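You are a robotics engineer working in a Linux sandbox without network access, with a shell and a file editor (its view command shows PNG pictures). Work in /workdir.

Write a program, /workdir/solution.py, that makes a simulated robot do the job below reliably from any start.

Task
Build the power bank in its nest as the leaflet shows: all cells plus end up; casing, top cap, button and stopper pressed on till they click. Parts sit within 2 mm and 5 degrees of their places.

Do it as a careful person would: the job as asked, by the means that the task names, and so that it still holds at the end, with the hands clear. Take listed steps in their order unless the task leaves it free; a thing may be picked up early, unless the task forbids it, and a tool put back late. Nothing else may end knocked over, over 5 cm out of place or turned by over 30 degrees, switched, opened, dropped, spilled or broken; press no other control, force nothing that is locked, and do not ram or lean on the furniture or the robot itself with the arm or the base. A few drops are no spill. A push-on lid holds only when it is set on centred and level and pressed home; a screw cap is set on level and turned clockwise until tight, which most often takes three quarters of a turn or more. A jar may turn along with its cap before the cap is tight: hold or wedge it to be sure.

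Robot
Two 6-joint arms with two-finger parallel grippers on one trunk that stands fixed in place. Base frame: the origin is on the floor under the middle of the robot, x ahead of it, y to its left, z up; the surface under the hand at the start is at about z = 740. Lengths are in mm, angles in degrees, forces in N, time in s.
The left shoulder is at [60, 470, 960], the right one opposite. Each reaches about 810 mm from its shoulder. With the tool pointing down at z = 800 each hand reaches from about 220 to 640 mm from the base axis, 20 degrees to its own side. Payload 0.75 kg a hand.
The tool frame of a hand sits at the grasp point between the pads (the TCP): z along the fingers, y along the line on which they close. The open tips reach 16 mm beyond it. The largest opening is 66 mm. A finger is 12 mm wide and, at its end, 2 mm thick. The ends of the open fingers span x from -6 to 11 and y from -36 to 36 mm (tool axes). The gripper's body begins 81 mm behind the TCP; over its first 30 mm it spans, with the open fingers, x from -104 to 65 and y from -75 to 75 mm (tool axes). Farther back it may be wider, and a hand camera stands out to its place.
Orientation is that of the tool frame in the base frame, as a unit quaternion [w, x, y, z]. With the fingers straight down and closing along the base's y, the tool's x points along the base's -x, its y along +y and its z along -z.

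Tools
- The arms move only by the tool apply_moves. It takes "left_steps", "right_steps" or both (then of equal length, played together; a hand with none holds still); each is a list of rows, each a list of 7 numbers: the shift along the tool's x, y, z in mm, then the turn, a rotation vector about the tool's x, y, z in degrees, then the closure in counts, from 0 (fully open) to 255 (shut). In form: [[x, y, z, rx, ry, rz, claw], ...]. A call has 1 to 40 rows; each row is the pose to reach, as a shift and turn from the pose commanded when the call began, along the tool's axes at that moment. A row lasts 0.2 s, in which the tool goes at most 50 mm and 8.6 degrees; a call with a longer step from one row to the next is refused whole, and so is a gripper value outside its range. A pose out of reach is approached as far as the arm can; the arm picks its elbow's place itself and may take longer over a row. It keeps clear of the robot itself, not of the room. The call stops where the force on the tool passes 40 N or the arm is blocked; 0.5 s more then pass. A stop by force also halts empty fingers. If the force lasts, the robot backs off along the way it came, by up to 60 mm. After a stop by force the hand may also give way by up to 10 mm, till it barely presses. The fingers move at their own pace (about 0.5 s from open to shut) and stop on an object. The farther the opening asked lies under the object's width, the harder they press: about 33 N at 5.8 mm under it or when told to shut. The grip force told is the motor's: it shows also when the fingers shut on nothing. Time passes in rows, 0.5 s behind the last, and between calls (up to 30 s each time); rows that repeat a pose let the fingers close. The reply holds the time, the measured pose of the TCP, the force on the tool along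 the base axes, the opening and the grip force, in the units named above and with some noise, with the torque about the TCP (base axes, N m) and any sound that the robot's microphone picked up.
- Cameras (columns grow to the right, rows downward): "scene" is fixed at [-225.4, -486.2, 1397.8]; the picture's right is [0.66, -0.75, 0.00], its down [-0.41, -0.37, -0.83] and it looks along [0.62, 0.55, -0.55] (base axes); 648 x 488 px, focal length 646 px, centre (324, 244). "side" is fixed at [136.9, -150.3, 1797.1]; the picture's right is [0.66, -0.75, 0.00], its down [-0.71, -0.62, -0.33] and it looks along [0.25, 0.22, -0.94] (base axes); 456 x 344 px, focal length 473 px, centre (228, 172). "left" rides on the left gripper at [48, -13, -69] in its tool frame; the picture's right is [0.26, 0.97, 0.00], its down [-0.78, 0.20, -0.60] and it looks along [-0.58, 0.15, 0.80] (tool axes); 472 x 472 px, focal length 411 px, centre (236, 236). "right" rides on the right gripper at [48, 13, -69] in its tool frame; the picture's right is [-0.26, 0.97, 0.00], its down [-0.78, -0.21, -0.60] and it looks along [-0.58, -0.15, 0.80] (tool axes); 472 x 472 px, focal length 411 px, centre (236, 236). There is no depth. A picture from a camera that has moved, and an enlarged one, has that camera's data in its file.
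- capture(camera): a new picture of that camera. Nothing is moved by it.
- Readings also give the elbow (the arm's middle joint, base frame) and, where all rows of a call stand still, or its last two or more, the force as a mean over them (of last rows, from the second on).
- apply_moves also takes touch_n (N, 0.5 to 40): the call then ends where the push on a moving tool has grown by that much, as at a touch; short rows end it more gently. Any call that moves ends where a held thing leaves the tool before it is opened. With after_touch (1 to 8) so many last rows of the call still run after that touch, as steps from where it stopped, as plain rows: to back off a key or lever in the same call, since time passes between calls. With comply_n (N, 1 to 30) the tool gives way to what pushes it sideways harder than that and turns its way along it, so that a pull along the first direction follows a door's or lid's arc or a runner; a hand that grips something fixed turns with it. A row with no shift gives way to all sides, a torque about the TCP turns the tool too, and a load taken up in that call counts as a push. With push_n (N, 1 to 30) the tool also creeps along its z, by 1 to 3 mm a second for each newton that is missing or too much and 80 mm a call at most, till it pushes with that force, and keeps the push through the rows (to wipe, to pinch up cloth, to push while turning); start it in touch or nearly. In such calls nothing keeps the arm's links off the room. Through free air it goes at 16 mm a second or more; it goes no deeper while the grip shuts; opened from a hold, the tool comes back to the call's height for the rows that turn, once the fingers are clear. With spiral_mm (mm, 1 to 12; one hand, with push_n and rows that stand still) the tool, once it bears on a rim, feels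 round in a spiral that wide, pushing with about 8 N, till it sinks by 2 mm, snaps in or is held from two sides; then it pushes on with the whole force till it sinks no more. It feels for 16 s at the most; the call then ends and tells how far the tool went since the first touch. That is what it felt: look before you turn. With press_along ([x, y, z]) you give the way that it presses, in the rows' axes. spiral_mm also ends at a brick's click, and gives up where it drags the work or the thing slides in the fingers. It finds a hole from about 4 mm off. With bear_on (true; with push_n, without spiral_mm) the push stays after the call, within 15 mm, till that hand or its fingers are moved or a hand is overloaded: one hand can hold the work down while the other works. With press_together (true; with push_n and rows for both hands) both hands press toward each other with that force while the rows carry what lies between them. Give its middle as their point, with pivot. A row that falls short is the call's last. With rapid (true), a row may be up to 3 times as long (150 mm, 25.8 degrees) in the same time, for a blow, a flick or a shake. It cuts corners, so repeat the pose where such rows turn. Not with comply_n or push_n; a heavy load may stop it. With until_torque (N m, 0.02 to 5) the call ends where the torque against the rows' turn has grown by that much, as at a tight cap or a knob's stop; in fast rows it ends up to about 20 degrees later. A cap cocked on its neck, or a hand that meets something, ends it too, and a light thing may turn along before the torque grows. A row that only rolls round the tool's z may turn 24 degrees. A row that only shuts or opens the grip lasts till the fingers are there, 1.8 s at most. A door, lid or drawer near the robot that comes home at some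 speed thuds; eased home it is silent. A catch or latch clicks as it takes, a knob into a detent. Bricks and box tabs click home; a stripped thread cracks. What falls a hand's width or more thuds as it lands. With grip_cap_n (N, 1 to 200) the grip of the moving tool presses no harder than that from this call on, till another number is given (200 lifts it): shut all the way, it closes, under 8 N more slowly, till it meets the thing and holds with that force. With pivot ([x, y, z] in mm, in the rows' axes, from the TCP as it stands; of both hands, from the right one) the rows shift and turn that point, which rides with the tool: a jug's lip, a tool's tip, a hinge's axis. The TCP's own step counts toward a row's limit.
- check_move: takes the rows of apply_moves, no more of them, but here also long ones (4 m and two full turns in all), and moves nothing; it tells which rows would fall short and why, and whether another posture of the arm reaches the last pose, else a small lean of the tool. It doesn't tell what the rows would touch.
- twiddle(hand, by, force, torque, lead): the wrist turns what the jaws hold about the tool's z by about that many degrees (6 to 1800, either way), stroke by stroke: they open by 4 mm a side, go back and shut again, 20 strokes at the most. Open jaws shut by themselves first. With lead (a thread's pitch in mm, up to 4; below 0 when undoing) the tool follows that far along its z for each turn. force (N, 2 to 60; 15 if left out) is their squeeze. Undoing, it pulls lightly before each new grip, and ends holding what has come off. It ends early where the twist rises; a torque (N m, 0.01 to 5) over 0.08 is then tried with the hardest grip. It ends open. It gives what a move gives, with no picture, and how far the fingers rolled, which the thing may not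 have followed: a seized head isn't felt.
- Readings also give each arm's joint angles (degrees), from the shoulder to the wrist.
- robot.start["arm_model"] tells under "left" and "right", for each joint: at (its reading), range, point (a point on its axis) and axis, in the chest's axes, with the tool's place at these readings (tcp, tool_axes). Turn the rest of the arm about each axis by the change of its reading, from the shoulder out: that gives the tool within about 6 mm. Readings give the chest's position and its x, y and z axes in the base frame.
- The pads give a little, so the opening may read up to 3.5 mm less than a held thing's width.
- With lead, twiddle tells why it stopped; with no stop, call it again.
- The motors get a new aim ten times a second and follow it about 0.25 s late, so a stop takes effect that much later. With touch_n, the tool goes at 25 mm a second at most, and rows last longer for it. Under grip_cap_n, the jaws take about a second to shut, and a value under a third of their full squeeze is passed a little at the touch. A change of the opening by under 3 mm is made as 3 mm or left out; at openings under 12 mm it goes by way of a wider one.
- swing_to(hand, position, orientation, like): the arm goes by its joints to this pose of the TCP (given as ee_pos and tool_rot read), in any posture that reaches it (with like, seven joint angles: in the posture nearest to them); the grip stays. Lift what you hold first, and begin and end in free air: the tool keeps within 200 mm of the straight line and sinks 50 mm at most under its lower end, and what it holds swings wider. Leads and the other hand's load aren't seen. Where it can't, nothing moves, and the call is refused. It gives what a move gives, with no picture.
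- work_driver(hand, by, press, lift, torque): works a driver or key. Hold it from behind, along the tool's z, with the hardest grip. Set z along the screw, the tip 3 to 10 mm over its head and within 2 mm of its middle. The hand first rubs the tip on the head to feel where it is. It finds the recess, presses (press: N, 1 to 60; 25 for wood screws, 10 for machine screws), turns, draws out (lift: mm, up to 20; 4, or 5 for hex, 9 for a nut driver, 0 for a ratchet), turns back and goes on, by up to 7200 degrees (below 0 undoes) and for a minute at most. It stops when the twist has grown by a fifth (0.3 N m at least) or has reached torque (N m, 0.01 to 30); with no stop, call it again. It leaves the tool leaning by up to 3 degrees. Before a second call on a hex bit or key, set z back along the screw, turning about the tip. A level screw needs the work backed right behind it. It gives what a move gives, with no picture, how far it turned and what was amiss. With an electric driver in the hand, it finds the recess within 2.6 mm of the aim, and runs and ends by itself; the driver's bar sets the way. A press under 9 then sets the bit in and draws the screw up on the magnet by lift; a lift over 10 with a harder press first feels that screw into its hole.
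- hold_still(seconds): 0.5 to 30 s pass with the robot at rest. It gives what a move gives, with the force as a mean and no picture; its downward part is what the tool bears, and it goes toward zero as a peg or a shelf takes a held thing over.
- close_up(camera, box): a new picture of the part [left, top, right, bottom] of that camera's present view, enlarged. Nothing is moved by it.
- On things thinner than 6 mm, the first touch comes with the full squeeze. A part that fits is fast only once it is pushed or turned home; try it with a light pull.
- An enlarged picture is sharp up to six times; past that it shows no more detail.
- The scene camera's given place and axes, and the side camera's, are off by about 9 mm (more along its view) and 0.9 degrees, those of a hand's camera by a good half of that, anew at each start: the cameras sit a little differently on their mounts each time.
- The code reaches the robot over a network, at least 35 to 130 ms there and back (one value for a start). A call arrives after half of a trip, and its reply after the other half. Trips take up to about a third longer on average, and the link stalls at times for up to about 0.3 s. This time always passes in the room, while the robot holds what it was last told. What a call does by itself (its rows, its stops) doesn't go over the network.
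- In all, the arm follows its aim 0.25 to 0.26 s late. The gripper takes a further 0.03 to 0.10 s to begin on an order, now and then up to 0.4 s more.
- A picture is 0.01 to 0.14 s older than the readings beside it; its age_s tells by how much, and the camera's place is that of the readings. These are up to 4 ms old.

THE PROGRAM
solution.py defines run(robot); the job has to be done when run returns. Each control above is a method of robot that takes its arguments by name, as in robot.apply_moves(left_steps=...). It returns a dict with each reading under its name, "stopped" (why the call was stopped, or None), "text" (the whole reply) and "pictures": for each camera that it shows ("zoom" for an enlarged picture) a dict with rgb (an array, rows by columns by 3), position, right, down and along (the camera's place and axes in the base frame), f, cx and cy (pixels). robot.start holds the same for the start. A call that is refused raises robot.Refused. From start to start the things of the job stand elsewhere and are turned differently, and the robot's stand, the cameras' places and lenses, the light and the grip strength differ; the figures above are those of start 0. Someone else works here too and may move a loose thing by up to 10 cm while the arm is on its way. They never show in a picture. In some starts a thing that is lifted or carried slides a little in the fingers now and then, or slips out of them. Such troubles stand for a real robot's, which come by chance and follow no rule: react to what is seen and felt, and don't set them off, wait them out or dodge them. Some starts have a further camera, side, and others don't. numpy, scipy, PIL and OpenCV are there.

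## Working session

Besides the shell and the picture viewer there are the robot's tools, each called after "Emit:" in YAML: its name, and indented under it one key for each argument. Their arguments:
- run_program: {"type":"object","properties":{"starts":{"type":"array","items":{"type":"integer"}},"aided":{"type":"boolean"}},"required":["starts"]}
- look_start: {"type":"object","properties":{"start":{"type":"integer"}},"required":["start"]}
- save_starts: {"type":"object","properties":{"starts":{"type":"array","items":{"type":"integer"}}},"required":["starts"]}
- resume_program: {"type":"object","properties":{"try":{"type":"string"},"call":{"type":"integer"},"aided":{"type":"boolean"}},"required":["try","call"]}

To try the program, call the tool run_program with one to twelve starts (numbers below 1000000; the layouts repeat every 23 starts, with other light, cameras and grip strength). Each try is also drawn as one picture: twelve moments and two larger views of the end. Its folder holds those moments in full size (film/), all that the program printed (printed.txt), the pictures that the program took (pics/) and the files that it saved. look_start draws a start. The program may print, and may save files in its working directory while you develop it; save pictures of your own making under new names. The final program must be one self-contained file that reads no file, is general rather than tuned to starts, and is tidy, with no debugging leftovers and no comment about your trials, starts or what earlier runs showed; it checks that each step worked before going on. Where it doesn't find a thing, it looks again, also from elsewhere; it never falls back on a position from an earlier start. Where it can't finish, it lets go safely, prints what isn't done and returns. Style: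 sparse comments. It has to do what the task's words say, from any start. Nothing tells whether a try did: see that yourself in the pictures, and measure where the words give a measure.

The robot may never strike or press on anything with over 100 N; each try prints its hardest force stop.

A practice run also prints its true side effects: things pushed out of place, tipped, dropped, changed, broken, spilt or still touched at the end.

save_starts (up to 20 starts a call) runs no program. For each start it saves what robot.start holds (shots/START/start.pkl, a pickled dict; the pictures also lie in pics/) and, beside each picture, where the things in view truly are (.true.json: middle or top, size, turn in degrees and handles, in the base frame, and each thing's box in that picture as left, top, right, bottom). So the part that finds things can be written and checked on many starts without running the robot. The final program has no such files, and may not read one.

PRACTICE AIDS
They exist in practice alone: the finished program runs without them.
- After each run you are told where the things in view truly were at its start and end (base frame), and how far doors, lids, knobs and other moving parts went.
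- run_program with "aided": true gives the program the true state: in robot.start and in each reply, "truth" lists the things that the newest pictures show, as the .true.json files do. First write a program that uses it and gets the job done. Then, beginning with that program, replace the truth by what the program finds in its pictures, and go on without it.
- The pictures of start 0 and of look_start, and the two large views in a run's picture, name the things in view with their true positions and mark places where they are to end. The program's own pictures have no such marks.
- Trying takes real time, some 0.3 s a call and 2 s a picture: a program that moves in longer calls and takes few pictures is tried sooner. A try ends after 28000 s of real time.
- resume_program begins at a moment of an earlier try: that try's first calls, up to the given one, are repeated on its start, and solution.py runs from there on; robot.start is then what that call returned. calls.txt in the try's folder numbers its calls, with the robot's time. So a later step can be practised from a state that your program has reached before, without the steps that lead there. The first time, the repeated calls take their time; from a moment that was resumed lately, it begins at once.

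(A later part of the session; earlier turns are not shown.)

```bash
cd /workdir; cat src/i_plan.py src/j_rig.py
```

```text
# ---------------------------------------------------------------- grasps and room for the hand

REACH = 596.0
TIP = np.array([3.5, 0.0, 16.0])


def box_points(x, y, z, pitch):
    axes = [np.linspace(lo, hi, int(np.ceil((hi - lo) / pitch)) + 1) for lo, hi in (x, y, z)]
    X = np.array(list(itertools.product(*axes)))
    return X[((X == X.min(0)) | (X == X.max(0))).any(1)]


def finger_points(depths, pitch):
    points = []
    for z in depths:
        x0, x1, inner, outer = (np.interp(z, FINGER_SECTIONS[:, 0], column) for column in FINGER_SECTIONS.T[1:])
        points += [box_points((x0, x1), side, (z, z), pitch) for side in ((inner, outer), (-outer - 1e-3, -inner - 1e-3))]
    return np.concatenate(points)


FINGER_ENDS, FINGER_ROOTS = finger_points((16, 11, 5, -2, -10, -19), 7), finger_points((-30, -44, -57), 20)
HAND_BODY = np.concatenate([box_points(*box, 22) for box in (
    ((-22, 35), (-78, 78), (-97, -68)), ((45, 69), (-27, 27), (-89, -67)), ((-112, -55), (-25, 25), (-141, -99)),
    ((-33, 33), (-33, 33), (-210, -120)))])


# Balls (centre and radius, in the tool frame) that hold the hand; the forearm's are added between elbow and wrist.
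HAND_BALLS = np.array([(3, -30, 0, 22), (3, 30, 0, 22), (3, -38, -38, 32), (3, 38, -38, 32), (6, -55, -83, 38), (6, 55, -83, 38),
                       (6, 0, -90, 42), (57, 0, -78, 30), (-83, 0, -120, 44), (0, 0, -150, 50)], float)
BALL_RADII = np.r_[HAND_BALLS[:, 3], np.full(6, 58.0)]


def balls(arm, q):
    T, points, _ = chain(arm.shoulder, q)
    share = np.linspace(0, 1, 6)[:, None]
    return np.concatenate([apply(T, HAND_BALLS[:, :3]), points[..., 2:3, :] * share + points[..., 3:4, :] * (1 - share)], -2)


def between_arms(arm, q, other):
    """The room left between an arm at joint angles q and the other arm as it stands."""
    distance = norm(balls(arm, q)[..., None, :] - balls(other, other.q))
    return (distance - BALL_RADII - BALL_RADII[:, None]).min((-1, -2))


def opened(points, opening):
    return points + np.sign(points[:, 1:2] + 1e-6) * EY * opening / 2


def disc(radius):
    return cv2.getStructuringElement(cv2.MORPH_ELLIPSE, (2 * radius + 1,) * 2)


class Room:
    """Height maps of what the hand has to keep off: a tight one for the fingertips, a wide one for the rest."""

    def __init__(self, heights, for_tips=None):
        self.tight = cv2.dilate(heights if for_tips is None else for_tips, disc(1))
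        self.wide = cv2.dilate(heights, disc(5))

    @staticmethod
    def over(heights, T, points):
        X = apply(T.astype(np.float32), points.astype(np.float32))
        return (X[..., 2] - heights[cell_of(X)]).min(-1)

    def for_tips(self, T, opening):
        return self.over(self.tight, T, opened(FINGER_ENDS, opening))

    def for_hand(self, T, opening):
        return self.over(self.wide, T, np.r_[opened(FINGER_ROOTS, opening), HAND_BODY])


def strain(q):
    """A cost for joint angles near the arm's limits; infinite beyond them."""
    reach = np.sqrt(UPPER ** 2 + FOREARM ** 2 + 2 * UPPER * FOREARM * np.cos(np.radians(q[..., 2] - UPPER_LEAN)))
    spare = np.minimum(q - LOWER_LIMIT, UPPER_LIMIT - q)[..., [0, 1, 3, 4, 5]].min(-1)
    cost = (np.maximum(reach - 560, 0) / 36) ** 2 + (np.maximum(20 - spare, 0) / 15) ** 2 + (q[..., 3] / 90) ** 2
    return np.where((reach < REACH) & (spare > 4) & (q[..., 2] < UPPER_LIMIT[2] - 8), cost, np.inf)


class Grasp:
    """The tool's pose T in the part's frame, the width between the fingers, and how little this grasp is liked."""

    def __init__(self, point, R, bite, width, cost, last=True):
        self.T, self.width, self.cost, self.last = pose(point - R @ (TIP - bite * EZ), R), width, cost, last


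# The tool points down and closes along y; a lean about y brings the camera over the part if it is positive.
FACINGS = (DOWN, HALF_TURN @ DOWN)
LEANS = np.arange(-45, 46, 5.0)
# For the long parts: the width, and how far over the underside the fingertips end, in order of liking.
HOLDS = {'bottom cap': (25, (5, 6.5)), 'green plate': (21.7, (-1.8, -3, 0.4)), 'black holder': (21.7, (4, 6.5)),
         'orange holder': (21.7, (2.5, 5)), 'red plate': (18, (-2.5, -4, 0.4)), 'board': (18.3, (-3, -4.5, 0.4)),
         'top cap': (29, (3.5, 5.2)), 'casing': (28.4, (64,))}


@functools.cache
def grasps_of(kind):
    grasps = []
    if kind in HOLDS:
        width, feet = HOLDS[kind]
        for facing, lean, along, (rank, foot) in itertools.product(FACINGS, LEANS, (0, -12, 12, -26, 26, -38, 38), enumerate(feet)):
            point = np.array([along, 0, foot + 5 * abs(np.sin(np.radians(lean)))])
            cost = 0.5 * ((lean - 15) / 35) ** 2 + (along / 22) ** 2 + 0.6 * rank
            grasps.append(Grasp(point, facing @ about(1, lean), 0, width, cost))
    if kind == 'casing':
        # A lying casing is pinched by a short wall, with one finger in its mouth.
        for end, side, facing, (slope, bite) in itertools.product(
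                (UPRIGHT, OVER), (-1, 1), FACINGS, ((40, 5.0), (44, 4.2), (49, 3.4), (55, 2.6))):
            for way in (-1, 1):
                R = end @ about(0, way * slope) @ about(2, 90) @ facing
                point = (0, 0, 41) + end @ (54.5 * side, 7.0 * way, 41 - bite)
                grasps.append(Grasp(point, R, 0, 1.1, (5 - bite) / 2, last=False))
    if kind == 'cell':
        for lean, (height, cost) in itertools.product(np.arange(-135, 136, 7.5), ((48, 0), (56, 0.3), (38, 0.5), (16, 1))):
            grasps.append(Grasp(height * EZ, DOWN @ about(1, lean), 3.5, 18, cost + 0.3 * ((lean - 10) / 45) ** 2 * (abs(lean) < 60)))
    if kind in ('button', 'stopper'):
        ways = [(0, 12.8)] if kind == 'button' else [(0, 10.1), (90, 17.1)]
        for (turn, width), lean, bite in itertools.product(ways, np.arange(-180, 180, 7.5), (2.0, 0.3, -1.2)):
            cost = 0.3 * min(((lean - 10) / 45) ** 2, 1.5) + 0.5 * (2 - bite)
            grasps.append(Grasp(8.6 * EZ, about(2, turn) @ DOWN @ about(1, lean), bite, width, cost))
    return grasps


def twins_of(kind, T):
    """The poses in which a part looks as it does at T and stands the same way up."""
    if not KINDS[kind].is_round:
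        return [T @ pose(R=twin) for twin in KINDS[kind].twins if twin[2, 2] > 0 and (kind != 'casing' or twin is UPRIGHT)]
    if abs(T[2, 2]) > 0.95:
        return list(T @ pose(R=about(2, np.arange(0, 360, 15))))
    level = unit(np.cross(EZ, T[:3, 2]))
    return [pose(T[:3, 3], np.c_[np.cross(y, T[:3, 2]), y, T[:3, 2]]) for y in (level, -level)]


# A part that no square grasp reaches is taken askew (roll, yaw); it lines up with the fingers as they close.
SQUARE = [(0, 0)]
ASKEW = list(itertools.product((0, -7, 7, -14, 14), (0, -15, 15, -28, 28)))
GAPES = (14, 7)


def skewed(T, roll, yaw):
    pinch = apply(T, TIP[None])[..., 0, :]
    turn = rot(yaw * EZ) @ rot((roll * unit(np.cross(T[..., :3, 1], EZ))).reshape(-1, 3)).reshape(T[..., :3, :3].shape)
    R = turn @ T[..., :3, :3]
    return pose(pinch - R @ TIP + abs(roll) / 7 * EZ, R)


def rate_tool(arm, T, widths, room):
    """The cost of gripping that width at each tool pose, and how far the fingers may open there."""
    cost = np.where((T[..., 2, 2] < -0.45) & (np.abs(T[..., 2, 1]) < 0.45), 8 * T[..., 2, 1] ** 2, np.inf)
    opening, live = np.zeros(cost.shape), np.isfinite(cost)
    if live.any():
        cost[live] += strain(arm.joints(T[live]))
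    for width in np.unique(widths):
        live = np.isfinite(cost) & (widths == width)
        if not live.any():
            continue
        at = T[live]
        back = shifted(at, -22 * at[:, :3, 2])
        hand = np.minimum(room.for_hand(at, width + GAPES[0]), room.for_hand(back, width + GAPES[0]))
        extra = np.where((hand > 3) & np.isfinite(strain(arm.joints(back))), np.maximum(14 - hand, 0) / 10, np.inf)
        gape, free = np.zeros(len(at)), np.isfinite(extra)
        free[free] = room.for_tips(at[free], width + 2) > 0.3
        for wide in GAPES[::-1]:
            free[free] = np.minimum(room.for_tips(at[free], width + wide), room.for_tips(back[free], width + wide)) > 0.3
            gape[free] = wide
        cost[live] += extra + np.select([gape == GAPES[0], gape > 0], [0, 0.8], np.inf)
        opening[live] = width + gape
    return cost, opening


class Station:
    """A place where a part is or could be put, given by its equivalent poses."""

    def __init__(self, poses, toll=0.0, skews=SQUARE):
        self.ways, self.toll = list(itertools.product(poses, skews)), toll


def rate_stations(arms, grasps, stations, room):
    """Notes in each station the best of its ways for each choice of arm and grasp, with cost and opening."""
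    ways = [way for station in stations for way in station.ways]
    T = np.array([P for P, _ in ways])[:, None] @ np.array([grasp.T for grasp in grasps])
    widths = np.tile([grasp.width for grasp in grasps], (len(ways), 1)).astype(float)
    toll = np.tile([grasp.cost / 2 for grasp in grasps], (len(ways), 1))
    for k, (_, (roll, yaw)) in enumerate(ways):
        if roll or yaw:
            T[k], widths[k] = skewed(T[k], roll, yaw), widths[k] + abs(yaw) / 2 * (widths[k] > 5)
            toll[k] += 0.5 + (roll / 9) ** 2 + (yaw / 18) ** 2
    cost, opening = (np.concatenate(x, 1) for x in zip(*(rate_tool(arm, T, widths, room) for arm in arms)))
    cost += np.tile(toll, len(arms))
    first = 0
    for station in stations:
        own = cost[first:first + len(station.ways)]
        station.cost, station.way = own.min(0) + station.toll, own.argmin(0)
        station.opening = opening[first + station.way, np.arange(cost.shape[1])]
        first += len(station.ways)


TRANSFER = 2.5


def cheapest_route(start, between, goal, most=4):
    """The cost and the legs (from, to, choice of arm and grasp) of the best way to the goal."""
    stations = [start, *between, goal]
    cost = np.array([station.cost for station in stations])
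    total, routes = np.r_[0, np.full(len(stations) - 1, np.inf)], [[] for _ in stations]
    for _ in range(most):
        holding = total[:-1, None] + cost[:-1]
        arriving = holding.min(0) + cost + TRANSFER
        before = list(routes)
        for k in np.flatnonzero(arriving.min(1) < total - 1e-6):
            choice = arriving[k].argmin()
            source = holding[:, choice].argmin()
            total[k], routes[k] = arriving[k, choice], before[source] + [(stations[source], stations[k], choice)]
    return total[-1], routes[-1]


def free_spots(heights, area, radius, near, most=8):
    """Points (x, y, z) with level ground for that radius all round, the nearest first."""
    kernel = disc(int(radius / GRID))
    level = (cv2.dilate(heights, kernel) - cv2.erode(heights, kernel) < 0.5) & (heights < TABLE + 7)
    level &= cv2.erode(area.astype(np.uint8), kernel) > 0
    cells = np.argwhere(level[::4, ::4]) * 4
    X = np.c_[ORIGIN + GRID * cells, heights[tuple(cells.T)]]
    spots = []
    while len(X) and len(spots) < most:
        spots.append(X[np.argmin(norm(X[:, :2] - near))])
        X = X[norm(X - spots[-1]) > 45 + 12 * len(spots)]
    return spots


def stations_at(kind, spots):
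    mesh, stations = SHAPES[kind], []
    rests = [UPRIGHT] + {'casing': [about(0, -90)], 'cell': [ON_SIDE], 'button': [ON_SIDE], 'stopper': [ON_SIDE]}.get(kind, [])
    for spot, rest in itertools.product(spots, rests):
        period = 360 if rest is not UPRIGHT or kind == 'casing' else 1 if KINDS[kind].is_round else 360 // len(KINDS[kind].twins)
        toll = 1.0 * (rest is UPRIGHT and kind in ('button', 'stopper')) + 0.5 * (rest is not UPRIGHT)
        for yaw in range(0, period, 15):
            stations.append(Station(twins_of(kind, resting(mesh, about(2, yaw) @ rest, *spot)), toll))
    return stations


# ---------------------------------------------------------------- moving the arms

def between(A, B, pace):
    """Poses along the straight line from A to B, at most pace mm apart."""
    d = gap(B, A)
    share = np.linspace(0, 1, int(max(norm(d[:3]), 6 * norm(d[3:])) / pace) + 2)[1:, None]
    return pose(A[:3, 3] + share * d[:3], rot(share * d[3:]) @ A[:3, :3])


def reachable(arm, T):
    """T, drawn toward the shoulder as far as the arm needs."""
    wrist = T[..., :3, 3] - HAND * T[..., :3, 2] - arm.stand()[:3, 3]
    level = wrist * (1, 1, 0)
    most = np.sqrt((REACH + 4) ** 2 - wrist[..., 2] ** 2)
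    return shifted(T, -unit(level) * np.maximum(norm(level) - most, 0)[..., None])


def ways_along(q0, path):
    """The way each joint goes in each row of a path; one that hardly moves rests, one that pauses keeps its way."""
    steps = np.diff(np.r_[[q0], path], axis=0)
    ways = np.sign(steps) * (np.abs(steps) > 0.004) * (np.abs(steps).sum(0) > 0.07)
    for k in range(1, len(ways)):
        ways[k] = np.where(ways[k], ways[k], ways[k - 1])
    return ways


# How far a move typically misses: as a whole, and joint by joint.
TOOL_JITTER, JOINT_JITTER = spread(0.52, 0.13), np.diag([0.03, 0.1, 0.08, 0.04, 0.05, 0.04]) ** 2
JOINT_SETS = np.array(list(itertools.product((0, 1), repeat=6))[1:])


class Rig:
    def __init__(self, robot):
        self.robot = robot
        self.arms = [Arm(name, robot.start) for name in ('left', 'right')]

    def take(self, reply):
        for arm in self.arms:
            arm.read(reply)
        return reply

    def anchor(self, arm):
        """Rows count from the commanded pose, which is unknown at first and after a stop; a swing sets it."""
        aim = arm.lead(arm.q, 0)
        T = chain(arm.shoulder, aim)[0]
        try:
            self.take(self.robot.swing_to(hand=arm.name, position=T[:3, 3].tolist(),
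                                          orientation=np.roll(Rotation.from_matrix(T[:3, :3]).as_quat(), 1).tolist()))
            arm.aim, arm.aim_known = aim, True
        except self.robot.Refused:
            pass

    def send(self, aims, **options):
        """Plays joint aims, given row by row for one or both arms."""
        if not all(np.isfinite(rows).all() for rows in aims.values()):
            raise Trouble('out of reach')
        aims = {arm: within_limits(arm.aim, rows) for arm, rows in aims.items()}
        count = max(map(len, aims.values()))
        for first in range(0, count, 40):
            part = {arm: rows[np.minimum(np.arange(first, min(first + 40, count)), len(rows) - 1)] for arm, rows in aims.items()}
            steps = {arm.name + '_steps': arm.rows(rows).tolist() for arm, rows in part.items()}
            self.reply = self.take(self.robot.apply_moves(**steps, **options))
            for arm, rows in part.items():
                arm.aim = arm.q if self.reply['stopped'] else rows[-1]
                arm.aim_known &= not self.reply['stopped']
            if self.reply['stopped']:
                raise Trouble('the arm was stopped: %s' % self.reply['stopped'])

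    def follow(self, paths, wait=0, free=True):
        """Takes the arms along joint paths, after taking up their slack; in free air this also teaches how large that is."""
        if not all(np.isfinite(path).all() for path in paths.values()):
            raise Trouble('out of reach')
        aims, sure = {}, {}
        for arm, path in paths.items():
            ways = ways_along(arm.q, path)
            sure[arm] = ways[-1] * (np.abs(path[-1] - np.r_[[arm.q], path][max(len(path) - 2, 0)]) > 0.4)
            aims[arm] = np.r_[[arm.lead(arm.q, 0.8 * ways[0])], arm.lead(path, ways)[[*range(len(path)), *[-1] * wait]]]
        self.send(aims)
        for arm in paths:
            if free and arm.aim_known:
                arm.learn(sure[arm])

    def line(self, arm, T, pace=12, wait=0, free=True):
        self.follow({arm: arm.joints(reachable(arm, between(arm.tool(), T, pace)))}, wait, free)

    def grip(self, arm, opening, **options):
        arm.opening = np.clip(opening, 0, 66)
        self.send({arm: arm.lead(arm.q, 0)[None]}, **options)

    def shot(self, arm, X=None):
        """A picture by the arm's camera, enlarged to show the points X if they are given."""
        if X is None:
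            return Shot(self.take(self.robot.capture(camera=arm.name))['pictures'][arm.name], arm)
        u = arm.camera.pixels(apply(inv(arm.tool() @ arm.lens()), X))
        side = int(np.clip(np.ptp(u, axis=0).max() + 20, 90, arm.camera.size.min()))
        corner = np.clip((u.min(0) + u.max(0) - side) / 2, 0, arm.camera.size - side).astype(int)
        reply = self.take(self.robot.close_up(camera=arm.name, box=[*corner.tolist(), *(corner + side).tolist()]))
        return Shot(reply['pictures']['zoom'], arm)

    def steer(self, arm, goal, points, tolerance, tries, axes=np.eye(3)):
        """Corrects the tool till the points it carries are that near, along the axes, to where they would be at the goal."""
        extra = np.zeros(6)
        for attempt in range(tries + 1):
            off = ((apply(goal, points) - apply(arm.tool(), points)) @ axes / tolerance).ravel()
            if np.abs(off).max() < 1 + attempt / tries / 2:
                return True
            if attempt == tries:
                return False
            J = ((axes / tolerance).T @ arm.motion(arm.q, points)).reshape(-1, 6)
            T, pivots, hinges = chain(np.zeros(3), arm.q)
            inverse = np.linalg.pinv(twists(pivots, hinges, T[:3, 3]))
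            # Every joint that moves adds its jitter, so only those are used that are worth it.
            some = J * JOINT_SETS[:, None]
            steps = np.linalg.solve(np.swapaxes(some, 1, 2) @ some + np.eye(6), (off @ some)[..., None])[..., 0]
            jitter = np.sum(some @ (inverse @ TOOL_JITTER @ inverse.T + JOINT_JITTER) * some, (1, 2))
            step, before = steps[np.argmin(np.sum((off - steps @ J.T) ** 2, 1) + jitter)], arm.q
            way = np.sign(step)
            extra *= extra * way > 0
            self.send({arm: (arm.lead(arm.q + step, way) + extra)[None]})
            extra = (extra + 0.08 * way) * ((arm.q - before) * way < 0.3 * np.abs(step))

    def dip(self, arm, point, depth):
        """Lowers a point that the tool carries by the shoulder alone, which the other joints' jitter does not disturb."""
        turn = -depth / arm.motion(arm.q, point[None])[0, 2, 1]
        self.follow({arm: arm.q + np.linspace(0, turn, int(depth / 2.5) + 2)[1:, None] * SHOULDER}, free=False)

    def bear(self, arm, T, point, force):
        """Aims past the tool pose T by just so much that a point on the tool pushes straight down with that force."""
        q = arm.joints(T)
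        aim = arm.lead(q, 0.5 * SHOULDER * (force > 0)) - np.degrees(arm.motion(q, point[None])[0, 2]) * force / STIFFNESS
        self.send({arm: np.linspace(arm.aim, aim, 4)[[1, 2, 3, 3]]})

    def course(self, arm, goal, room):
        """Joint angles row by row to the goal: up, across and down, as low as the room allows."""
        ends = [arm.tool(), arm.tool(goal)]
        points = [opened(FINGER_ENDS[::3], max(arm.width, arm.opening)), opened(FINGER_ROOTS, arm.width), HAND_BODY]
        if arm.load:
            points.append(apply(arm.grasp, box_points(*zip(arm.load.mesh.lo, arm.load.mesh.hi), 15)))
        points = np.concatenate(points)
        ways = []
        for T, q in zip(ends, (arm.q, goal)):
            inward = unit((arm.shoulder - T[:3, 3]) * (1, 1, 0))
            ways.append([(0, q[None])])
            for rise, back in itertools.product((20, 40, 70, 110, 170), (0, 50, 130)):
                up = shifted(T, min(rise, 40) * EZ)
                steps = np.r_[between(T, up, 20), between(up, shifted(T, rise * EZ + back * inward), 35)[int(rise <= 40 and not back):]]
                steps = arm.joints(reachable(arm, steps))
                if np.all((steps > LOWER_LIMIT) & (steps < UPPER_LIMIT)):
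                    ways[-1].append((rise + back, np.r_[[q], steps]))
        best = -np.inf, None
        for (_, out), (_, home) in sorted(itertools.product(*ways), key=lambda pair: pair[0][0] + pair[1][0]):
            path = np.r_[out, subdivided(out[-1], [home[-1]], 42), home[::-1][1:]]
            T = arm.tool(np.linspace(path[:-1], path[1:], 4, axis=1)[:, :3].reshape(-1, 6))
            T = np.r_[T, ends[1:]]
            gone = np.r_[0, np.cumsum(norm(np.diff(T[:, :3, 3], axis=0)))]
            clear = room.over(room.wide, T, points)
            spare = (clear - np.minimum(32, np.minimum(clear[0] + 0.7 * gone, clear[-1] + 0.7 * (gone[-1] - gone)))).min()
            if spare > best[0]:
                best = spare, path[1:]
            if spare > -2:
                break
        if best[0] < -22:
            raise Trouble('no way for the arm')
        return best[1]
```

```bash
cd /workdir; cat src/k_job.py src/l_work.py
```

```text
# ---------------------------------------------------------------- the job

SURVEY = [(250, 430, 0), (430, 430, 0), (440, 270, 0), (420, 100, -15), (250, 50, 0), (250, 240, 0)]


def orbit(arm, target, distances, slants, headings=(-180, 180), count=4000):
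    """Random tool poses in which the camera looks at the target, from within those ranges."""
    rng = np.random.default_rng(count)
    distance, slant, heading, roll, u, v = (rng.uniform(*span, count) for span in (
        distances, slants, headings, (-180, 180), (-8, 8), (-20, 3)))
    R = about(2, heading) @ about(1, 180 - slant)
    return pose(target - distance[:, None] * R[..., 2], R @ about(2, roll) @ about(0, v) @ about(1, u)) @ inv(arm.lens())


def box_of(mesh, T):
    return apply(T, list(itertools.product(*zip(mesh.lo, mesh.hi))))


def corners(mesh):
    return np.array([(x, y, mesh.lo[2]) for x in (mesh.lo[0], mesh.hi[0]) for y in (mesh.lo[1], mesh.hi[1])])


class Table:
    """What is known of the things on the table, and the looking that keeps it so."""

    def __init__(self, robot):
        self.rig = Rig(robot)
        self.arms = self.rig.arms
        self.furniture, self.loose, self.built = [], [], []
        self.fixed = np.full(EXTENT, TABLE, np.float32)

    def heights(self, without=(), built=True):
        things = [thing for thing in self.loose + self.built * built if thing not in without]
        return np.maximum(self.fixed, height_map([thing.body() for thing in things]))

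    def room(self, without=()):
        return Room(self.heights(without))

    def high(self, arm, x, y, yaw, z=990):
        return arm.joints(pose((x, y * arm.side, z), about(2, yaw * arm.side) @ DOWN))

    def other(self, arm):
        return self.arms[arm is self.arms[0]]

    def travel(self, arm, q, room=None, margin=90):
        """Takes the arm to the joint angles q, and first parks the other if that is in the way."""
        room, other = room or self.room(), self.other(arm)
        path, home = self.rig.course(arm, q, room), self.high(other, *SURVEY[0])
        if between_arms(arm, path, other).min() < margin and np.abs(other.q - home).max() > 6:
            other.opening = other.opening if other.load else 66
            self.rig.follow({other: self.rig.course(other, home, room)})
        self.rig.follow({arm: path}, wait=1)

    def sweep(self, stops=SURVEY):
        """Pictures of the whole table from above; the arms take turns over its middle."""
        shots = []
        for k in range(len(stops)):
            goals = {arm: self.high(arm, *stops[(k + lag) % len(stops)]) for arm, lag in zip(self.arms, (0, len(stops) // 2))}
            if k == 0:
                self.rig.follow({self.arms[0]: subdivided(self.arms[0].q, [goals[self.arms[0]]], 42)})
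            self.rig.follow({arm: subdivided(arm.q, [q], 42) for arm, q in goals.items()}, wait=1)
            shots += [self.rig.shot(arm) for arm in self.arms]
        return shots

    def viewpoints(self, arm, T, X, room, share=0.99):
        """Joint angles for those tool poses T that leave the hand room and give its camera a free view of the points X."""
        q = arm.joints(T)
        good = (strain(q) < 2) & (T[:, 0, 3] > 200) & (T[:, 2, 2] < -0.4)
        T, q = T[good], q[good]
        camera = T @ arm.lens()
        u = arm.camera.pixels(apply(inv(camera), X))
        at = np.clip(u.astype(int), 0, arm.camera.size - 1)
        shown = arm.camera.inside(u, 12) & (self.windows[arm][at[..., 1], at[..., 0]] > 0)
        line = X + np.linspace(0.12, 1, 16)[:, None, None, None] * (camera[:, None, :3, 3] - X)
        shown &= np.all(line[..., 2] > room.tight[cell_of(line)], 0)
        good = shown.mean(1) >= share
        if good.any():
            good[good] = room.over(room.wide, T[good], np.r_[opened(np.r_[FINGER_ENDS, FINGER_ROOTS], 66), HAND_BODY]) > 20
        return q[good]

    def calibrate(self, shots):
        """Finds the nest and learns each arm's errors from looking at it from several sides."""
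        fits = [(shot, fit) for shot in shots if (fit := sight_nest(shot))]
        if not fits:
            raise Trouble('the nest is not in sight')
        self.nest = nest = Thing('nest', levelled(max(fits, key=lambda f: f[1].score)[1].T, TABLE + 10))
        sightings = [Sighting(shot, nest, fit) for shot, fit in fits if norm(gap(fit.T, nest.T)[:2]) < 70]
        anchor = {nest: (nest.T, spread((100, 100, 0.2), (0.05, 0.05, 20)))}
        calibrate(self.arms, sightings, anchor)
        for shot in shots:
            shot.place()
        backdrop = [(thing.mesh, shifted(thing.T, -20 * EX)) for thing in find_furniture(Evidence(shots, nest))]
        room = Room(height_map(backdrop, TABLE + 95), height_map(backdrop))
        for arm in self.arms:
            q = self.viewpoints(arm, orbit(arm, nest.T[:3, 3], (200, 330), (0, 50), count=9000), box_of(*nest.body()), room, 0.7)
            seen = 0
            for _ in range(9):
                J = arm.sway(q, np.tile(nest.T[:3, 3], (len(q), 1))) / np.sqrt(np.diag(MODEL_ERROR))[:, None]
                gain = np.linalg.slogdet(J @ arm.doubt @ np.swapaxes(J, 1, 2) + np.eye(6))[1]
                best = q[np.argmax(gain - np.abs(q - arm.q).max(1) / 150)]
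                q = q[np.abs(q - best).max(1) > 20]
                self.travel(arm, best, room)
                shots.append(self.rig.shot(arm))
                fit = sight_nest(shots[-1], nest)
                if fit:
                    sightings.append(Sighting(shots[-1], nest, fit))
                    calibrate(self.arms, sightings, anchor)
                    seen += sightings[-1].misfit < 40
                if seen == 5:
                    break
            if seen < 3:
                raise Trouble('the nest could not be seen well enough')
        for shot in shots:
            shot.place()

    def survey(self):
        for arm in self.arms:
            self.rig.anchor(arm)
        shots = self.sweep()
        self.windows = {shot.arm: 1 - shot.cover(shot.fingers(), margin=4) for shot in shots[:2]}
        self.calibrate(shots)
        evidence = Evidence(shots, self.nest)
        evidence.furniture = self.furniture = [self.nest] + find_furniture(evidence)
        self.area = work_area(evidence)
        self.loose = choose_parts(find_parts(evidence, KINDS, self.area), {name: kind.count for name, kind in KINDS.items()})
        for thing in self.loose:
            thing.shots = best_shots(shots, thing.mesh, thing.T, 4)
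            if thing.kind in ('green plate', 'red plate', 'board') and abs(thing.T[2, 3] - TABLE - 13) < 3:
                thing.T = levelled(thing.T, TABLE + 13)
                self.furniture.append(Thing('riser', thing.T))
        self.fixed = height_map([thing.body() for thing in self.furniture])

    def around(self, X, without=()):
        """Bodies near the point X that may hide others."""
        things = [thing for thing in self.loose + self.built + self.furniture if thing.kind in (*KINDS, 'nest', 'cell mat')]
        bodies = [thing.body() for thing in things if thing not in without and norm(thing.middle() - X) < 60 + max(thing.mesh.hi)]
        return bodies + [(arm.load.mesh, arm.tool() @ arm.grasp) for arm in self.arms if arm.load and arm.load not in without]


class Step:
    """A step of the leaflet: the part, what it goes on, its seat there, how far over that it first can touch, and its play.

    A part that cannot be held all the way in goes in at a slope, one end first.
    """

    def __init__(self, kind, base, seat, entry, play, slope=0, clicks=False):
        self.kind, self.base, self.seat, self.entry, self.play = kind, base, pose(seat), entry, play
        self.slope, self.clicks = slope, clicks


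STEPS = [
    Step('bottom cap', 'nest', (0, 0, 0), 8.7, (0.5, 1.0)),
    Step('green plate', 'bottom cap', (0, 0, 4), 7, (1.0, 0.25), slope=9),
    Step('black holder', 'bottom cap', (0, 0, 6), 5, (0.35, 0.3)),
    *[Step('cell', 'black holder', (k * PITCH, 0, 0.6), 11.4, (0.7, 0.7)) for k in range(-2, 3)],
    Step('orange holder', 'black holder', (0, 0, 57.6), 8, (0.7, 0.7)),
    Step('red plate', 'orange holder', (0, 0, 10.25), 4.75, (0.4, 0.4)),
    Step('board', 'orange holder', (0, 0, 12.35), 2.65, (0.4, 0.35)),
    Step('casing', 'bottom cap', (0, 0, 4), 82.7, (0.6, 0.6), clicks=True),
    Step('top cap', 'casing', (0, 0, 76.8), 5.8, (0.35, 0.35), clicks=True),
    Step('button', 'top cap', (32, 0, 5.15), 4.9, (0.5, 0.5), clicks=True),
    Step('stopper', 'top cap', (-28, 0, 4.8), 5.3, (0.5, 0.5), clicks=True),
]
# Thin plates roll out of a hard grip.
GRIP_FORCES = {'green plate': 5, 'red plate': 5, 'board': 5}


def sloped(kind, T, slope):
    """The pose T with one end raised, the other still on its level."""
    return T @ pose(abs(np.sin(np.radians(slope))) * SHAPES[kind].hi[0] * EZ, about(1, slope))


def backed(T, distance, aside=0.0):
    return T @ pose((0, aside, -distance))


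def unspun(kind, T, like):
    """T, for a round part turned about its axis to be most like the other pose."""
    return pose(T[:3, 3], turn_onto(like[:3, 2], T[:3, 2]) @ like[:3, :3]) if kind in KINDS and KINDS[kind].is_round else T


class Leg:
    """One carry of a part: by which arm and grasp, and the ways in which it is taken and put down."""

    def __init__(self, thing, arms, source, target, choice):
        grasps = grasps_of(thing.kind)
        self.arm, self.grasp, self.opening = arms[choice // len(grasps)], grasps[choice % len(grasps)], source.opening[choice]
        start, skew = source.ways[source.way[choice]]
        self.hold = inv(thing.T) @ skewed(start @ self.grasp.T, *skew)
        self.end = target.ways[target.way[choice]][0] @ inv(start) @ thing.T
        self.release = target.opening[choice]


class Builder(Table):

    def part(self, kind):
        return next(thing for thing in [self.nest] + self.built if thing.kind == kind)

    def seat(self, step):
        return self.part(step.base).T @ step.seat

    def route(self, thing, step):
        """The cost of the best way for a thing to its seat, and the first leg of it."""
        grasps, heights = grasps_of(thing.kind), self.heights([thing])
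        room = Room(heights, heights if thing.kind == 'cell' else self.heights([thing], built=False))
        start = Station(twins_of(thing.kind, thing.T))
        goal = Station([sloped(thing.kind, T, slope) for T in twins_of(thing.kind, self.seat(step)) for slope in {step.slope, -step.slope}])
        rate_stations(self.arms, grasps, [start, goal], room)
        goal.cost[~np.tile([grasp.last for grasp in grasps], 2)] = np.inf
        cost, legs = cheapest_route(start, [], goal)
        if cost > 6.5:
            radius = norm((thing.mesh.hi - thing.mesh.lo)[[0, 2]]) / 2 + 6
            stops = stations_at(thing.kind, free_spots(heights, self.area, radius, (self.nest.T[0, 3] - 130, 0)))
            if stops:
                rate_stations(self.arms, grasps, stops, room)
                cost, legs = cheapest_route(start, stops, goal)
        if not legs:
            return np.inf, None
        leg = Leg(thing, self.arms, *legs[0])
        leg.last = len(legs) == 1
        return cost, leg

    def refit(self, thing, shots, cov, T=None):
        T = thing.T if T is None else T
        hands = [body for arm in self.arms if any(shot.arm is not arm for shot in shots) for body in arm.fingers()]
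        fit = fit_part(shots, thing.mesh, T, cov, self.around(thing.middle(), [thing]) + hands)
        fit.T = unspun(thing.kind, fit.T, T)
        return fit

    def look_over(self, arm, thing, hold):
        """Takes the arm to where it sees the whole thing, near to where it will grip it."""
        room, X = self.room(), box_of(*thing.body())
        is_long = thing.mesh.hi[0] > 45
        shifts = itertools.product((45, 60, 30) if is_long else (0, 20, -15), (0, 20, -20) if is_long else (40, -40, 25, -25), (-55, -80))
        T = reachable(arm, shifted(thing.T @ hold @ pose(list(shifts)), 15 * EZ))
        for share in (0.85, 0.45):
            q = self.viewpoints(arm, T, X, room, share)
            if not len(q):
                q = self.viewpoints(arm, orbit(arm, thing.middle(), (140, 240), (0, 45)), X, room, share)
                q = q[np.argsort(np.abs(q - arm.joints(thing.T @ hold)).max(1))]
            if len(q):
                arm.opening = 66
                return self.travel(arm, q[0], room)
        raise Trouble('the %s cannot be looked at' % thing.kind)

    def pick(self, thing, leg):
        arm, rig = leg.arm, self.rig
        self.look_over(arm, thing, leg.hold)
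        shots = [rig.shot(arm)]
        thing.T = self.refit(thing, shots, spread((3, 3, 1.5), (1, 1, 3))).T
        near = reachable(arm, backed(thing.T @ leg.hold, 24))
        if norm(gap(near, arm.tool())[3:]) < 10:
            rig.line(arm, near, 18, wait=1)
        else:
            self.travel(arm, arm.joints(near), self.room([thing]))
        shots.append(rig.shot(arm))
        thing.T = self.refit(thing, shots, spread(1, (0.5, 0.5, 1))).T
        goal = thing.T @ leg.hold
        rig.grip(arm, leg.opening)
        rig.line(arm, backed(goal, 1), 6)
        rig.steer(arm, goal, TIP[None], (1.5, 1.0, 0.6), 8, levelled(goal, 0)[:3, :3])
        taken = inv(arm.tool()) @ thing.T
        rig.grip(arm, 0, grip_cap_n=GRIP_FORCES.get(thing.kind, 200))
        arm.load, arm.grasp = thing, taken
        self.loose.remove(thing)
        rig.line(arm, shifted(arm.tool(), 30 * EZ), 10)

    def sight_load(self, arm, shots, cov):
        thing = arm.load
        thing.T = arm.tool() @ arm.grasp
        fit = self.refit(thing, shots, cov)
        thing.T, arm.grasp = fit.T, inv(arm.tool()) @ fit.T
        return fit

    def watch(self, worker, X):
        """Brings the other arm to where it sees the points X from the front."""
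        arm, room = self.other(worker), self.room()
        low = Room(self.heights(), np.minimum(self.heights(), X[:, 2].min() - 1))
        front = np.degrees(np.arctan2(self.nest.T[1, 1], self.nest.T[0, 1]))
        q = self.viewpoints(arm, orbit(arm, X.mean(0), (210, 380), (42, 64), (front - 60, front + 60), 12000), X, low, 0.85)
        q = np.r_[q, self.viewpoints(arm, arm.tool()[None], X, low, 0.85)]
        q = q[between_arms(arm, q, worker) > 55]
        sight = X.mean(0) - (arm.tool(q) @ arm.lens())[:, :3, 3]
        cost = (norm(sight) / 150 + (np.degrees(np.arcsin(unit(sight * (1, 1, 0)) @ self.nest.T[:3, 0])) / 35) ** 2
                + ((angle(sight, -EZ) - 54) / 14) ** 2 + np.minimum(np.abs(q - arm.q).max(1), 40) / 60 + strain(q) / 3)
        for best in q[np.argsort(cost)[:12]]:
            if np.abs(best - arm.q).max() < 0.01:
                return arm
            path = self.rig.course(arm, best, room)
            if between_arms(arm, path, worker).min() > 30:
                arm.opening = 66
                self.rig.follow({arm: path}, wait=1)
                return arm
        raise Trouble('the nest cannot be watched')

    def side_shot(self, arm, X, base):
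        """The watching arm's picture of the points X, placed by how it shows the base."""
        shot = self.rig.shot(arm, X)
        fit = self.refit(base, [shot], spread(1.2, 0.3))
        shot.T = base.T @ inv(fit.T) @ shot.T
        return shot

    def hover(self, step, leg):
        """Brings the load over its seat, and sees from above and from the front how the two lie."""
        arm, rig, base = leg.arm, self.rig, self.part(step.base)
        relative = inv(base.T) @ leg.end
        over = shifted(base.T @ relative, (step.entry + 7) * EZ) @ inv(arm.grasp)
        self.travel(arm, arm.joints(reachable(arm, shifted(over, 14 * EZ + 34 * self.nest.T[:3, 1]))))
        shot = rig.shot(arm)
        self.sight_load(arm, [shot], spread(1, (1, 1, 2)))
        base.T = self.refit(base, [shot], spread((1.5, 1.0, 0.4), (0.3, 0.3, 1.0))).T
        over = shifted(base.T @ relative, (step.entry + 7) * EZ)
        rig.line(arm, shifted(over, 10 * EZ) @ inv(arm.grasp), 12)
        rig.line(arm, over @ inv(arm.grasp), 5)
        self.X = X = np.r_[box_of(*base.body()), box_of(arm.load.mesh, over)]
        watcher = self.watch(arm, X)
        own = rig.shot(arm)
        self.sight_load(arm, [own, self.side_shot(watcher, X, base)], spread(1, 1))
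        return base.T @ relative

    def put_down(self, leg):
        """Sets the load on the table, to be taken again in another way."""
        arm, rig, thing = leg.arm, self.rig, leg.arm.load
        self.travel(arm, arm.joints(reachable(arm, shifted(leg.end, 25 * EZ) @ inv(arm.grasp))))
        self.sight_load(arm, [rig.shot(arm)], spread(1.5, 3))
        rig.line(arm, shifted(leg.end, 4 * EZ) @ inv(arm.grasp), 8)
        rig.line(arm, shifted(leg.end, -2 * EZ) @ inv(arm.grasp), 2.5, free=False)
        self.let_go(arm, leg.release)
        thing.T = leg.end
        self.loose.append(thing)

    def let_go(self, arm, opening):
        self.rig.grip(arm, opening)
        arm.load = None
        self.rig.line(arm, reachable(arm, backed(arm.tool(), 40)), 10)
```

```bash
cd /workdir; cat dev/build.sh dev/guard.py dev/hooks.py dev/xlib.py dev/x11.py dev/x14.py dev/fits.py
```

```text
#!/bin/bash
# build.sh [files...] -> solution.py
cd /workdir; cat "$@" > solution.py; python3 -m py_compile solution.py && wc -l solution.py
import signal,os,threading,time as _time
def _guard(limit):
    def boom(*a): raise KeyboardInterrupt('watchdog')
    try: signal.signal(signal.SIGALRM,boom); signal.alarm(int(limit))
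    except ValueError: print('no alarm')
    t=threading.Timer(limit+40,lambda:os._exit(3)); t.daemon=True; t.start()


# ------------------------------------------------ dev hooks
import pickle,time,sys,traceback,os
np.set_printoptions(precision=2,suppress=True,linewidth=200)
_LOG=open('log.txt','w',buffering=1); _N=[0]; _TRUTH={}; _PIC=[0]; _T0=time.time()
_KIND={'bottom cap':'bottom cap','green contact plate':'green plate','black cell holder':'black holder','round cell':'cell','orange cell holder':'orange holder','red contact plate':'red plate','control board':'board','outer casing':'casing','top cap':'top cap','power button':'button','dust stopper':'stopper'}
def say(*a): print('[%d]'%_N[0],*a,file=_LOG)
class Spy:
    def __init__(s,r): s._r=r; s.start=r.start; s.Refused=r.Refused
    def __getattr__(s,name):
        f=getattr(s._r,name)
        def g(**kw):
            r=f(**kw); _N[0]+=1
            if name in('capture','close_up'): _TRUTH['now']=r.get('truth',[])
            else:
                h=[k[:-6] for k in kw if k.endswith('_steps')]; o={k:v for k,v in kw.items() if not k.endswith('_steps') and name!='swing_to'}
                extra=[l for l in r['text'].split('\n') if not re.match(r'(time|left_|right_|chest|(left|right) joints allow)',l) and l.strip()]
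                for a in h[:1] or ['left','right']:
                    print('   %d t%.0f/%.0f %s n%d'%(_N[0],r['time'],time.time()-_T0,a[0],len(kw.get(a+'_steps',[]))),r[a+'_ee_pos'],'F',r[a+'_contact_force'],'w',r[a+'_grip_width'],r[a+'_gripper_force'],o or '',r['stopped'] or '',' | '.join(extra),file=_LOG)
            return r
        return g
def truth_of(kind,X):
    c=[t for t in _TRUTH.get('now',[]) if _KIND.get(t['name'],t['name'])==kind]
    t=min(c,key=lambda t:norm(np.subtract(t['centre'],X)),default=None)
    return t and '%s yaw %g tilt %g z%s'%(t['centre'],t['yaw'],t['tilt'],t['foot_top_z'])
def told(T,mesh):
    return '%s yaw %.1f tilt %.1f'%(apply(T,(mesh.lo+mesh.hi)/2).round(1),np.degrees(np.arctan2(T[1,0],T[0,0])),angle(T[:3,2],EZ))
def draw(view,bodies,others=(),name=''):
    im=np.ascontiguousarray(view.rgb[...,::-1]); im=cv2.resize((255*(im/255.)**.7).astype(np.uint8),None,fx=1.5,fy=1.5,interpolation=cv2.INTER_CUBIC)
    if bodies:
        X,u,n,st=visible_edges(view,list(bodies),[*others,*view.fingers()],500)
        if len(u):
            o,s=edge_candidates(view,u,n,st,3); ok=(s*np.exp(-.5*(o/.8)**2)).max(1)>.3
            for p,k in zip(u*1.5,ok): im[max(int(p[1])-1,0):int(p[1])+1,max(int(p[0])-1,0):int(p[0])+1]=(0,255,0) if k else (0,0,255)
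    _PIC[0]+=1; cv2.putText(im,'%d [%d] %s'%(_PIC[0],_N[0],name),(3,18),0,.6,(0,255,255),2); os.makedirs('fits',exist_ok=True); cv2.imwrite('fits/%03d.jpg'%_PIC[0],im)
_refit=Builder.refit
def refit(self,thing,shots,cov,*a,**k):
    f=_refit(self,thing,shots,cov,*a,**k)
    draw(shots[-1],[(thing.mesh,f.T)],self.around(thing.middle(),[thing])+self.other(shots[-1].arm).fingers(),thing.kind+' %.2f'%f.score)
    say('fit#%d'%_PIC[0],thing.kind,'s%.2f n%d'%(f.score,f.points),'moved',gap(f.T,thing.T),told(f.T,thing.mesh),'TRUE',truth_of(thing.kind,thing.middle()))
    return f
Builder.refit=refit
def save(job,name):
    th=lambda L:[(t.kind,t.T,{k:v for k,v in t.__dict__.items() if k not in('kind','T','mesh','shots')}) for t in L]
    D=dict(call=_N[0],arms=[{k:v for k,v in a.__dict__.items() if k not in('load','camera')} for a in job.arms],loads=[a.load and th([a.load]) for a in job.arms],furniture=th(job.furniture),loose=th(job.loose),built=th(job.built),area=job.area,fixed=job.fixed,windows=[job.windows[a] for a in job.arms])
    pickle.dump(D,open('%s.pkl'%name,'wb')); say('SAVED',name,'call',_N[0])
class _Start:
    def __init__(s,st): s.start=st
def restore(robot,path,start):
    D=pickle.load(open(path,'rb')); job=Builder(_Start(pickle.load(open('/workdir/shots/%d/start.pkl'%start,'rb')))); job.rig.robot=robot; _N[0]=D['call']
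    def th(L):
        out=[]
        for k,T,d in L: out.append(Thing(k,T)); out[-1].__dict__.update(d)
        return out
    for a,d,l in zip(job.arms,D['arms'],D['loads']): a.__dict__.update({k:v for k,v in d.items() if 'aim_known' in d or k!='sag'}); a.load=l and th(l)[0]
    job.furniture,job.loose,job.built,job.area,job.fixed=th(D['furniture']),th(D['loose']),th(D['built']),D['area'],D['fixed']; job.nest=job.furniture[0]; job.windows=dict(zip(job.arms,D['windows']))
    job.rig.take(robot.start)
    for a in job.arms:
        if not a.aim_known: job.rig.anchor(a)
    return job
_shot=Rig.shot
def shot(self,arm,X=None):
    s=_shot(self,arm,X); os.makedirs('shots',exist_ok=True); job=_JOB[0]
    pickle.dump(dict(rgb=cv2.imencode('.png',s.rgb)[1],f=s.f,centre=s.centre,T=s.T,arm=arm.name,fingers=[[T for m,T in a.fingers()] for a in self.arms],truth=_TRUTH.get('now'),
        things=[(t.kind,t.T) for t in job.loose+job.built+job.furniture],load=[(a.load.kind,a.tool()@a.grasp) for a in self.arms if a.load]),open('shots/%04d.pkl'%_N[0],'wb'))
    return s
Rig.shot=shot
_JOB=[None]; _init=Builder.__init__
def init(self,robot): _init(self,robot); _JOB[0]=self
Builder.__init__=init
SENDS=[]
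_send=Rig.send
def send(self,aims,**o):
    b={a:(a.q.copy(),a.aim.copy()) for a in aims}; _send(self,aims,**o)
    for a in aims: SENDS.append((_N[0],a.name,*b[a],np.array(aims[a]),a.q.copy(),a.force.copy(),a.load and a.load.kind,a.sag.copy(),a.slack.copy()))
    if len(SENDS)%20==0: pickle.dump(SENDS,open('sends.pkl','wb'))
Rig.send=send
class FakeLeg: pass
def fakeleg(job,arm,step,release=None):
    L=FakeLeg(); L.arm=arm; c=[sloped(arm.load.kind,T,s) for T in twins_of(arm.load.kind,job.seat(step)) for s in {step.slope,-step.slope}]
    L.end=min(c,key=lambda T:float(strain(arm.joints(T@inv(arm.grasp))))+20*((T@inv(arm.grasp))[:3,1]@job.nest.T[:3,0])**2); L.release=release or arm.width+14; L.last=True
    return L
def aim_dip(job,arm,gate,points,play,tries=10,height=2.5):
    """gate: tool pose at which the points enter"""
    q=arm.joints(gate); v=arm.motion(q,points).mean(0)[:,1]; ax=job.nest.T[:3,:3].copy(); ax[2,:2]-=(v@ax[:,:2])/v[2]
    return job.rig.steer(arm,arm.tool(q+SHOULDER*height/v[2]),points,(*play,1.1),tries,ax)
def place(job,step,leg):
    arm,rig=leg.arm,job.rig; thing=arm.load; base=job.part(step.base)
    end=job.hover(step,leg); W=job.other(arm); seat=min(twins_of(thing.kind,job.seat(step)),key=lambda T:norm(gap(T,end)[3:]))
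    C=corners(thing.mesh); C=C[apply(end,C)[:,2]<apply(end,C)[:,2].min()+2]; lowend=unit((apply(end,C).mean(0)-end[:3,3])*(1,1,0))*(step.slope>0)
    at=lambda h,x=0: shifted(end,h*EZ+x*lowend)@inv(arm.grasp)
    def rep(t): X=apply(inv(seat)@arm.tool()@arm.grasp,corners(thing.mesh))-corners(thing.mesh); say(t,'off',X.mean(0),'corners z',X[:,2],'y',X[[0,2],1]); return X
    ax=job.nest.T[:3,:3]
    for attempt in range(4):
        pts=apply(arm.grasp,C)
        rig.line(arm,at(step.entry+3,-2),6)
        ok=rig.steer(arm,at(step.entry+1.7,-2),pts,(*step.play,1.2),14,ax); rep('steered %s'%ok)
        low=max(-Room.over(job.heights(),at(0),opened(FINGER_ENDS,arm.width)),0); say('release at',low)
        if step.slope:
            for h in np.linspace(step.entry-.5,low+1,4): rig.steer(arm,at(h,-2),pts,(1,.25,.6),2,ax); rep('step')
            rig.steer(arm,at(low+.5,.5),pts,(.5,.5,.7),4,ax)
        else: rig.line(arm,at(low-1.5),2.5 if step.entry<20 else 6,free=False)
        rep('down')
        job.sight_load(arm,[rig.shot(arm),job.side_shot(W,job.X,base)],spread(1,2)); X=rep('seen')
        top=X[:,2].min() if step.slope else X[:,2].max()
        if top<min(step.entry-1,max(low+1.5,5)) or step.clicks: break
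    if step.clicks:
        for f in (12,20,30):
            r=rig.take(rig.robot.apply_moves(**{arm.name+'_steps':arm.rows(np.repeat(arm.aim[None],6,0)).tolist()},push_n=f,press_along=(arm.tool()[:3,:3].T@-EZ).tolist())); arm.aim=arm.q+arm.sag
            rep('pushed %d'%f)
            if 'click' in r['text']: break
    job.let_go(arm,leg.release); thing.T=seat; job.built.append(thing)
    f=job.refit(thing,[rig.shot(arm),job.side_shot(W,job.X,base)],spread(2,(.2,.2,2))); thing.T=f.T; say('RESULT',thing.kind,gap(f.T,seat),(inv(base.T)@f.T)[:3,3])
def go(job,first):
    for k,step in list(enumerate(STEPS))[first:]:
        for n in range(3):
            for t in job.loose:
                if t.kind in('button','stopper') and t.T[2,2]<-.9: t.T=resting(t.mesh,UPRIGHT@levelled(t.T,0)[:3,:3],*t.middle()[:2],job.fixed[cell_of(t.middle())])
            (c,leg),thing=min(((job.route(t,step),t) for t in job.loose if t.kind==step.kind),key=lambda x:x[0][0])
            say('==',step.kind,'cost',c,leg.arm.name,'last',leg.last,'grasp',leg.grasp.T[:3,3],leg.grasp.T[:3,2],leg.opening,leg.release)
            job.pick(thing,leg); save(job,'h%d_%d'%(k,n))
            if leg.last: break
            job.put_down(leg)
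        place(job,step,leg); save(job,'s%d'%(k+1))
def run(robot):
    _guard(1500); robot=Spy(robot); job=Builder(robot)
    job.survey(); save(job,'s0')
    for t in job.loose:
        if t.kind=='casing': t.T=max((t.T@centred(t.mesh)@pose(R=R)@inv(centred(t.mesh)) for R in KINDS['casing'].twins),key=lambda X:-X[2,1]+X[2,2]+X[0,1]*.1)
        say(t.kind,told(t.T,t.mesh))
    go(job,0)
def run(robot):
    _guard(900); robot=Spy(robot); job=restore(robot,'/workdir/runs/023_start3/h3_0.pkl',3); rig=job.rig
    arm=job.arms[0]; step=STEPS[4]; leg=fakeleg(job,arm,step); end=job.hover(step,leg); base=job.part(step.base); W=job.other(arm); ax=job.nest.T[:3,:3]
    rel=inv(base.T)@end
    def off(): return ax.T@((arm.tool()@arm.grasp)[:3,3]-(base.T@rel)[:3,3])
    def at(x,y,h,R=np.eye(3)): E=base.T@rel; return pose(E[:3,3]+ax@(x,y,h),R@E[:3,:3])@inv(arm.grasp)
    def look(): job.sight_load(arm,[rig.shot(arm),job.side_shot(W,job.X,base)],spread(1,1.5))
    for n,(x,y) in enumerate([(0,0),(0,0),(0,0),(.8,0),(-.8,0),(0,.8),(0,-.8),(1.4,0),(-1.4,0),(0,1.4),(0,-1.4),(2,0),(-2,0),(0,2),(0,-2),(0,0)]):
            pt=arm.grasp[:3,3]
            rig.line(arm,at(x,y,15),5)
            if n%2==1: look()
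            c=_N[0]; ok=aim_dip(job,arm,at(x,y,11.4),pt[None],(.35,.35)); o=[off()]; c=_N[0]-c
            rig.dip(arm,pt,o[0][2]-7.5); o.append(off()); F=arm.force
            if o[-1][2]>9.3: rig.bear(arm,arm.tool(),pt,6); o.append(off())
            say('TRIAL',x,y,ok,c,*o,F)
            rig.line(arm,shifted(arm.tool(),(14-off()[2])*EZ),3)
    pickle.dump(SENDS,open('sends.pkl','wb'))
import sys,cv2,glob,numpy as np
d=glob.glob('/workdir/runs/%s*'%sys.argv[1])[0]; cols=int(sys.argv[2]); ids=[]
for a in sys.argv[3:]:
    ids+=range(int(a.split('-')[0]),int(a.split('-')[-1])+1)
ims=[cv2.imread('%s/fits/%03d.jpg'%(d,i)) for i in ids]; w=min(708,1560//cols)
ims=[cv2.resize(i,(w,w),interpolation=cv2.INTER_AREA) for i in ims if i is not None]
while len(ims)%cols: ims.append(ims[0]*0)
cv2.imwrite('/workdir/tmp/m1.png',np.vstack([np.hstack(ims[i:i+cols]) for i in range(0,len(ims),cols)]))
```

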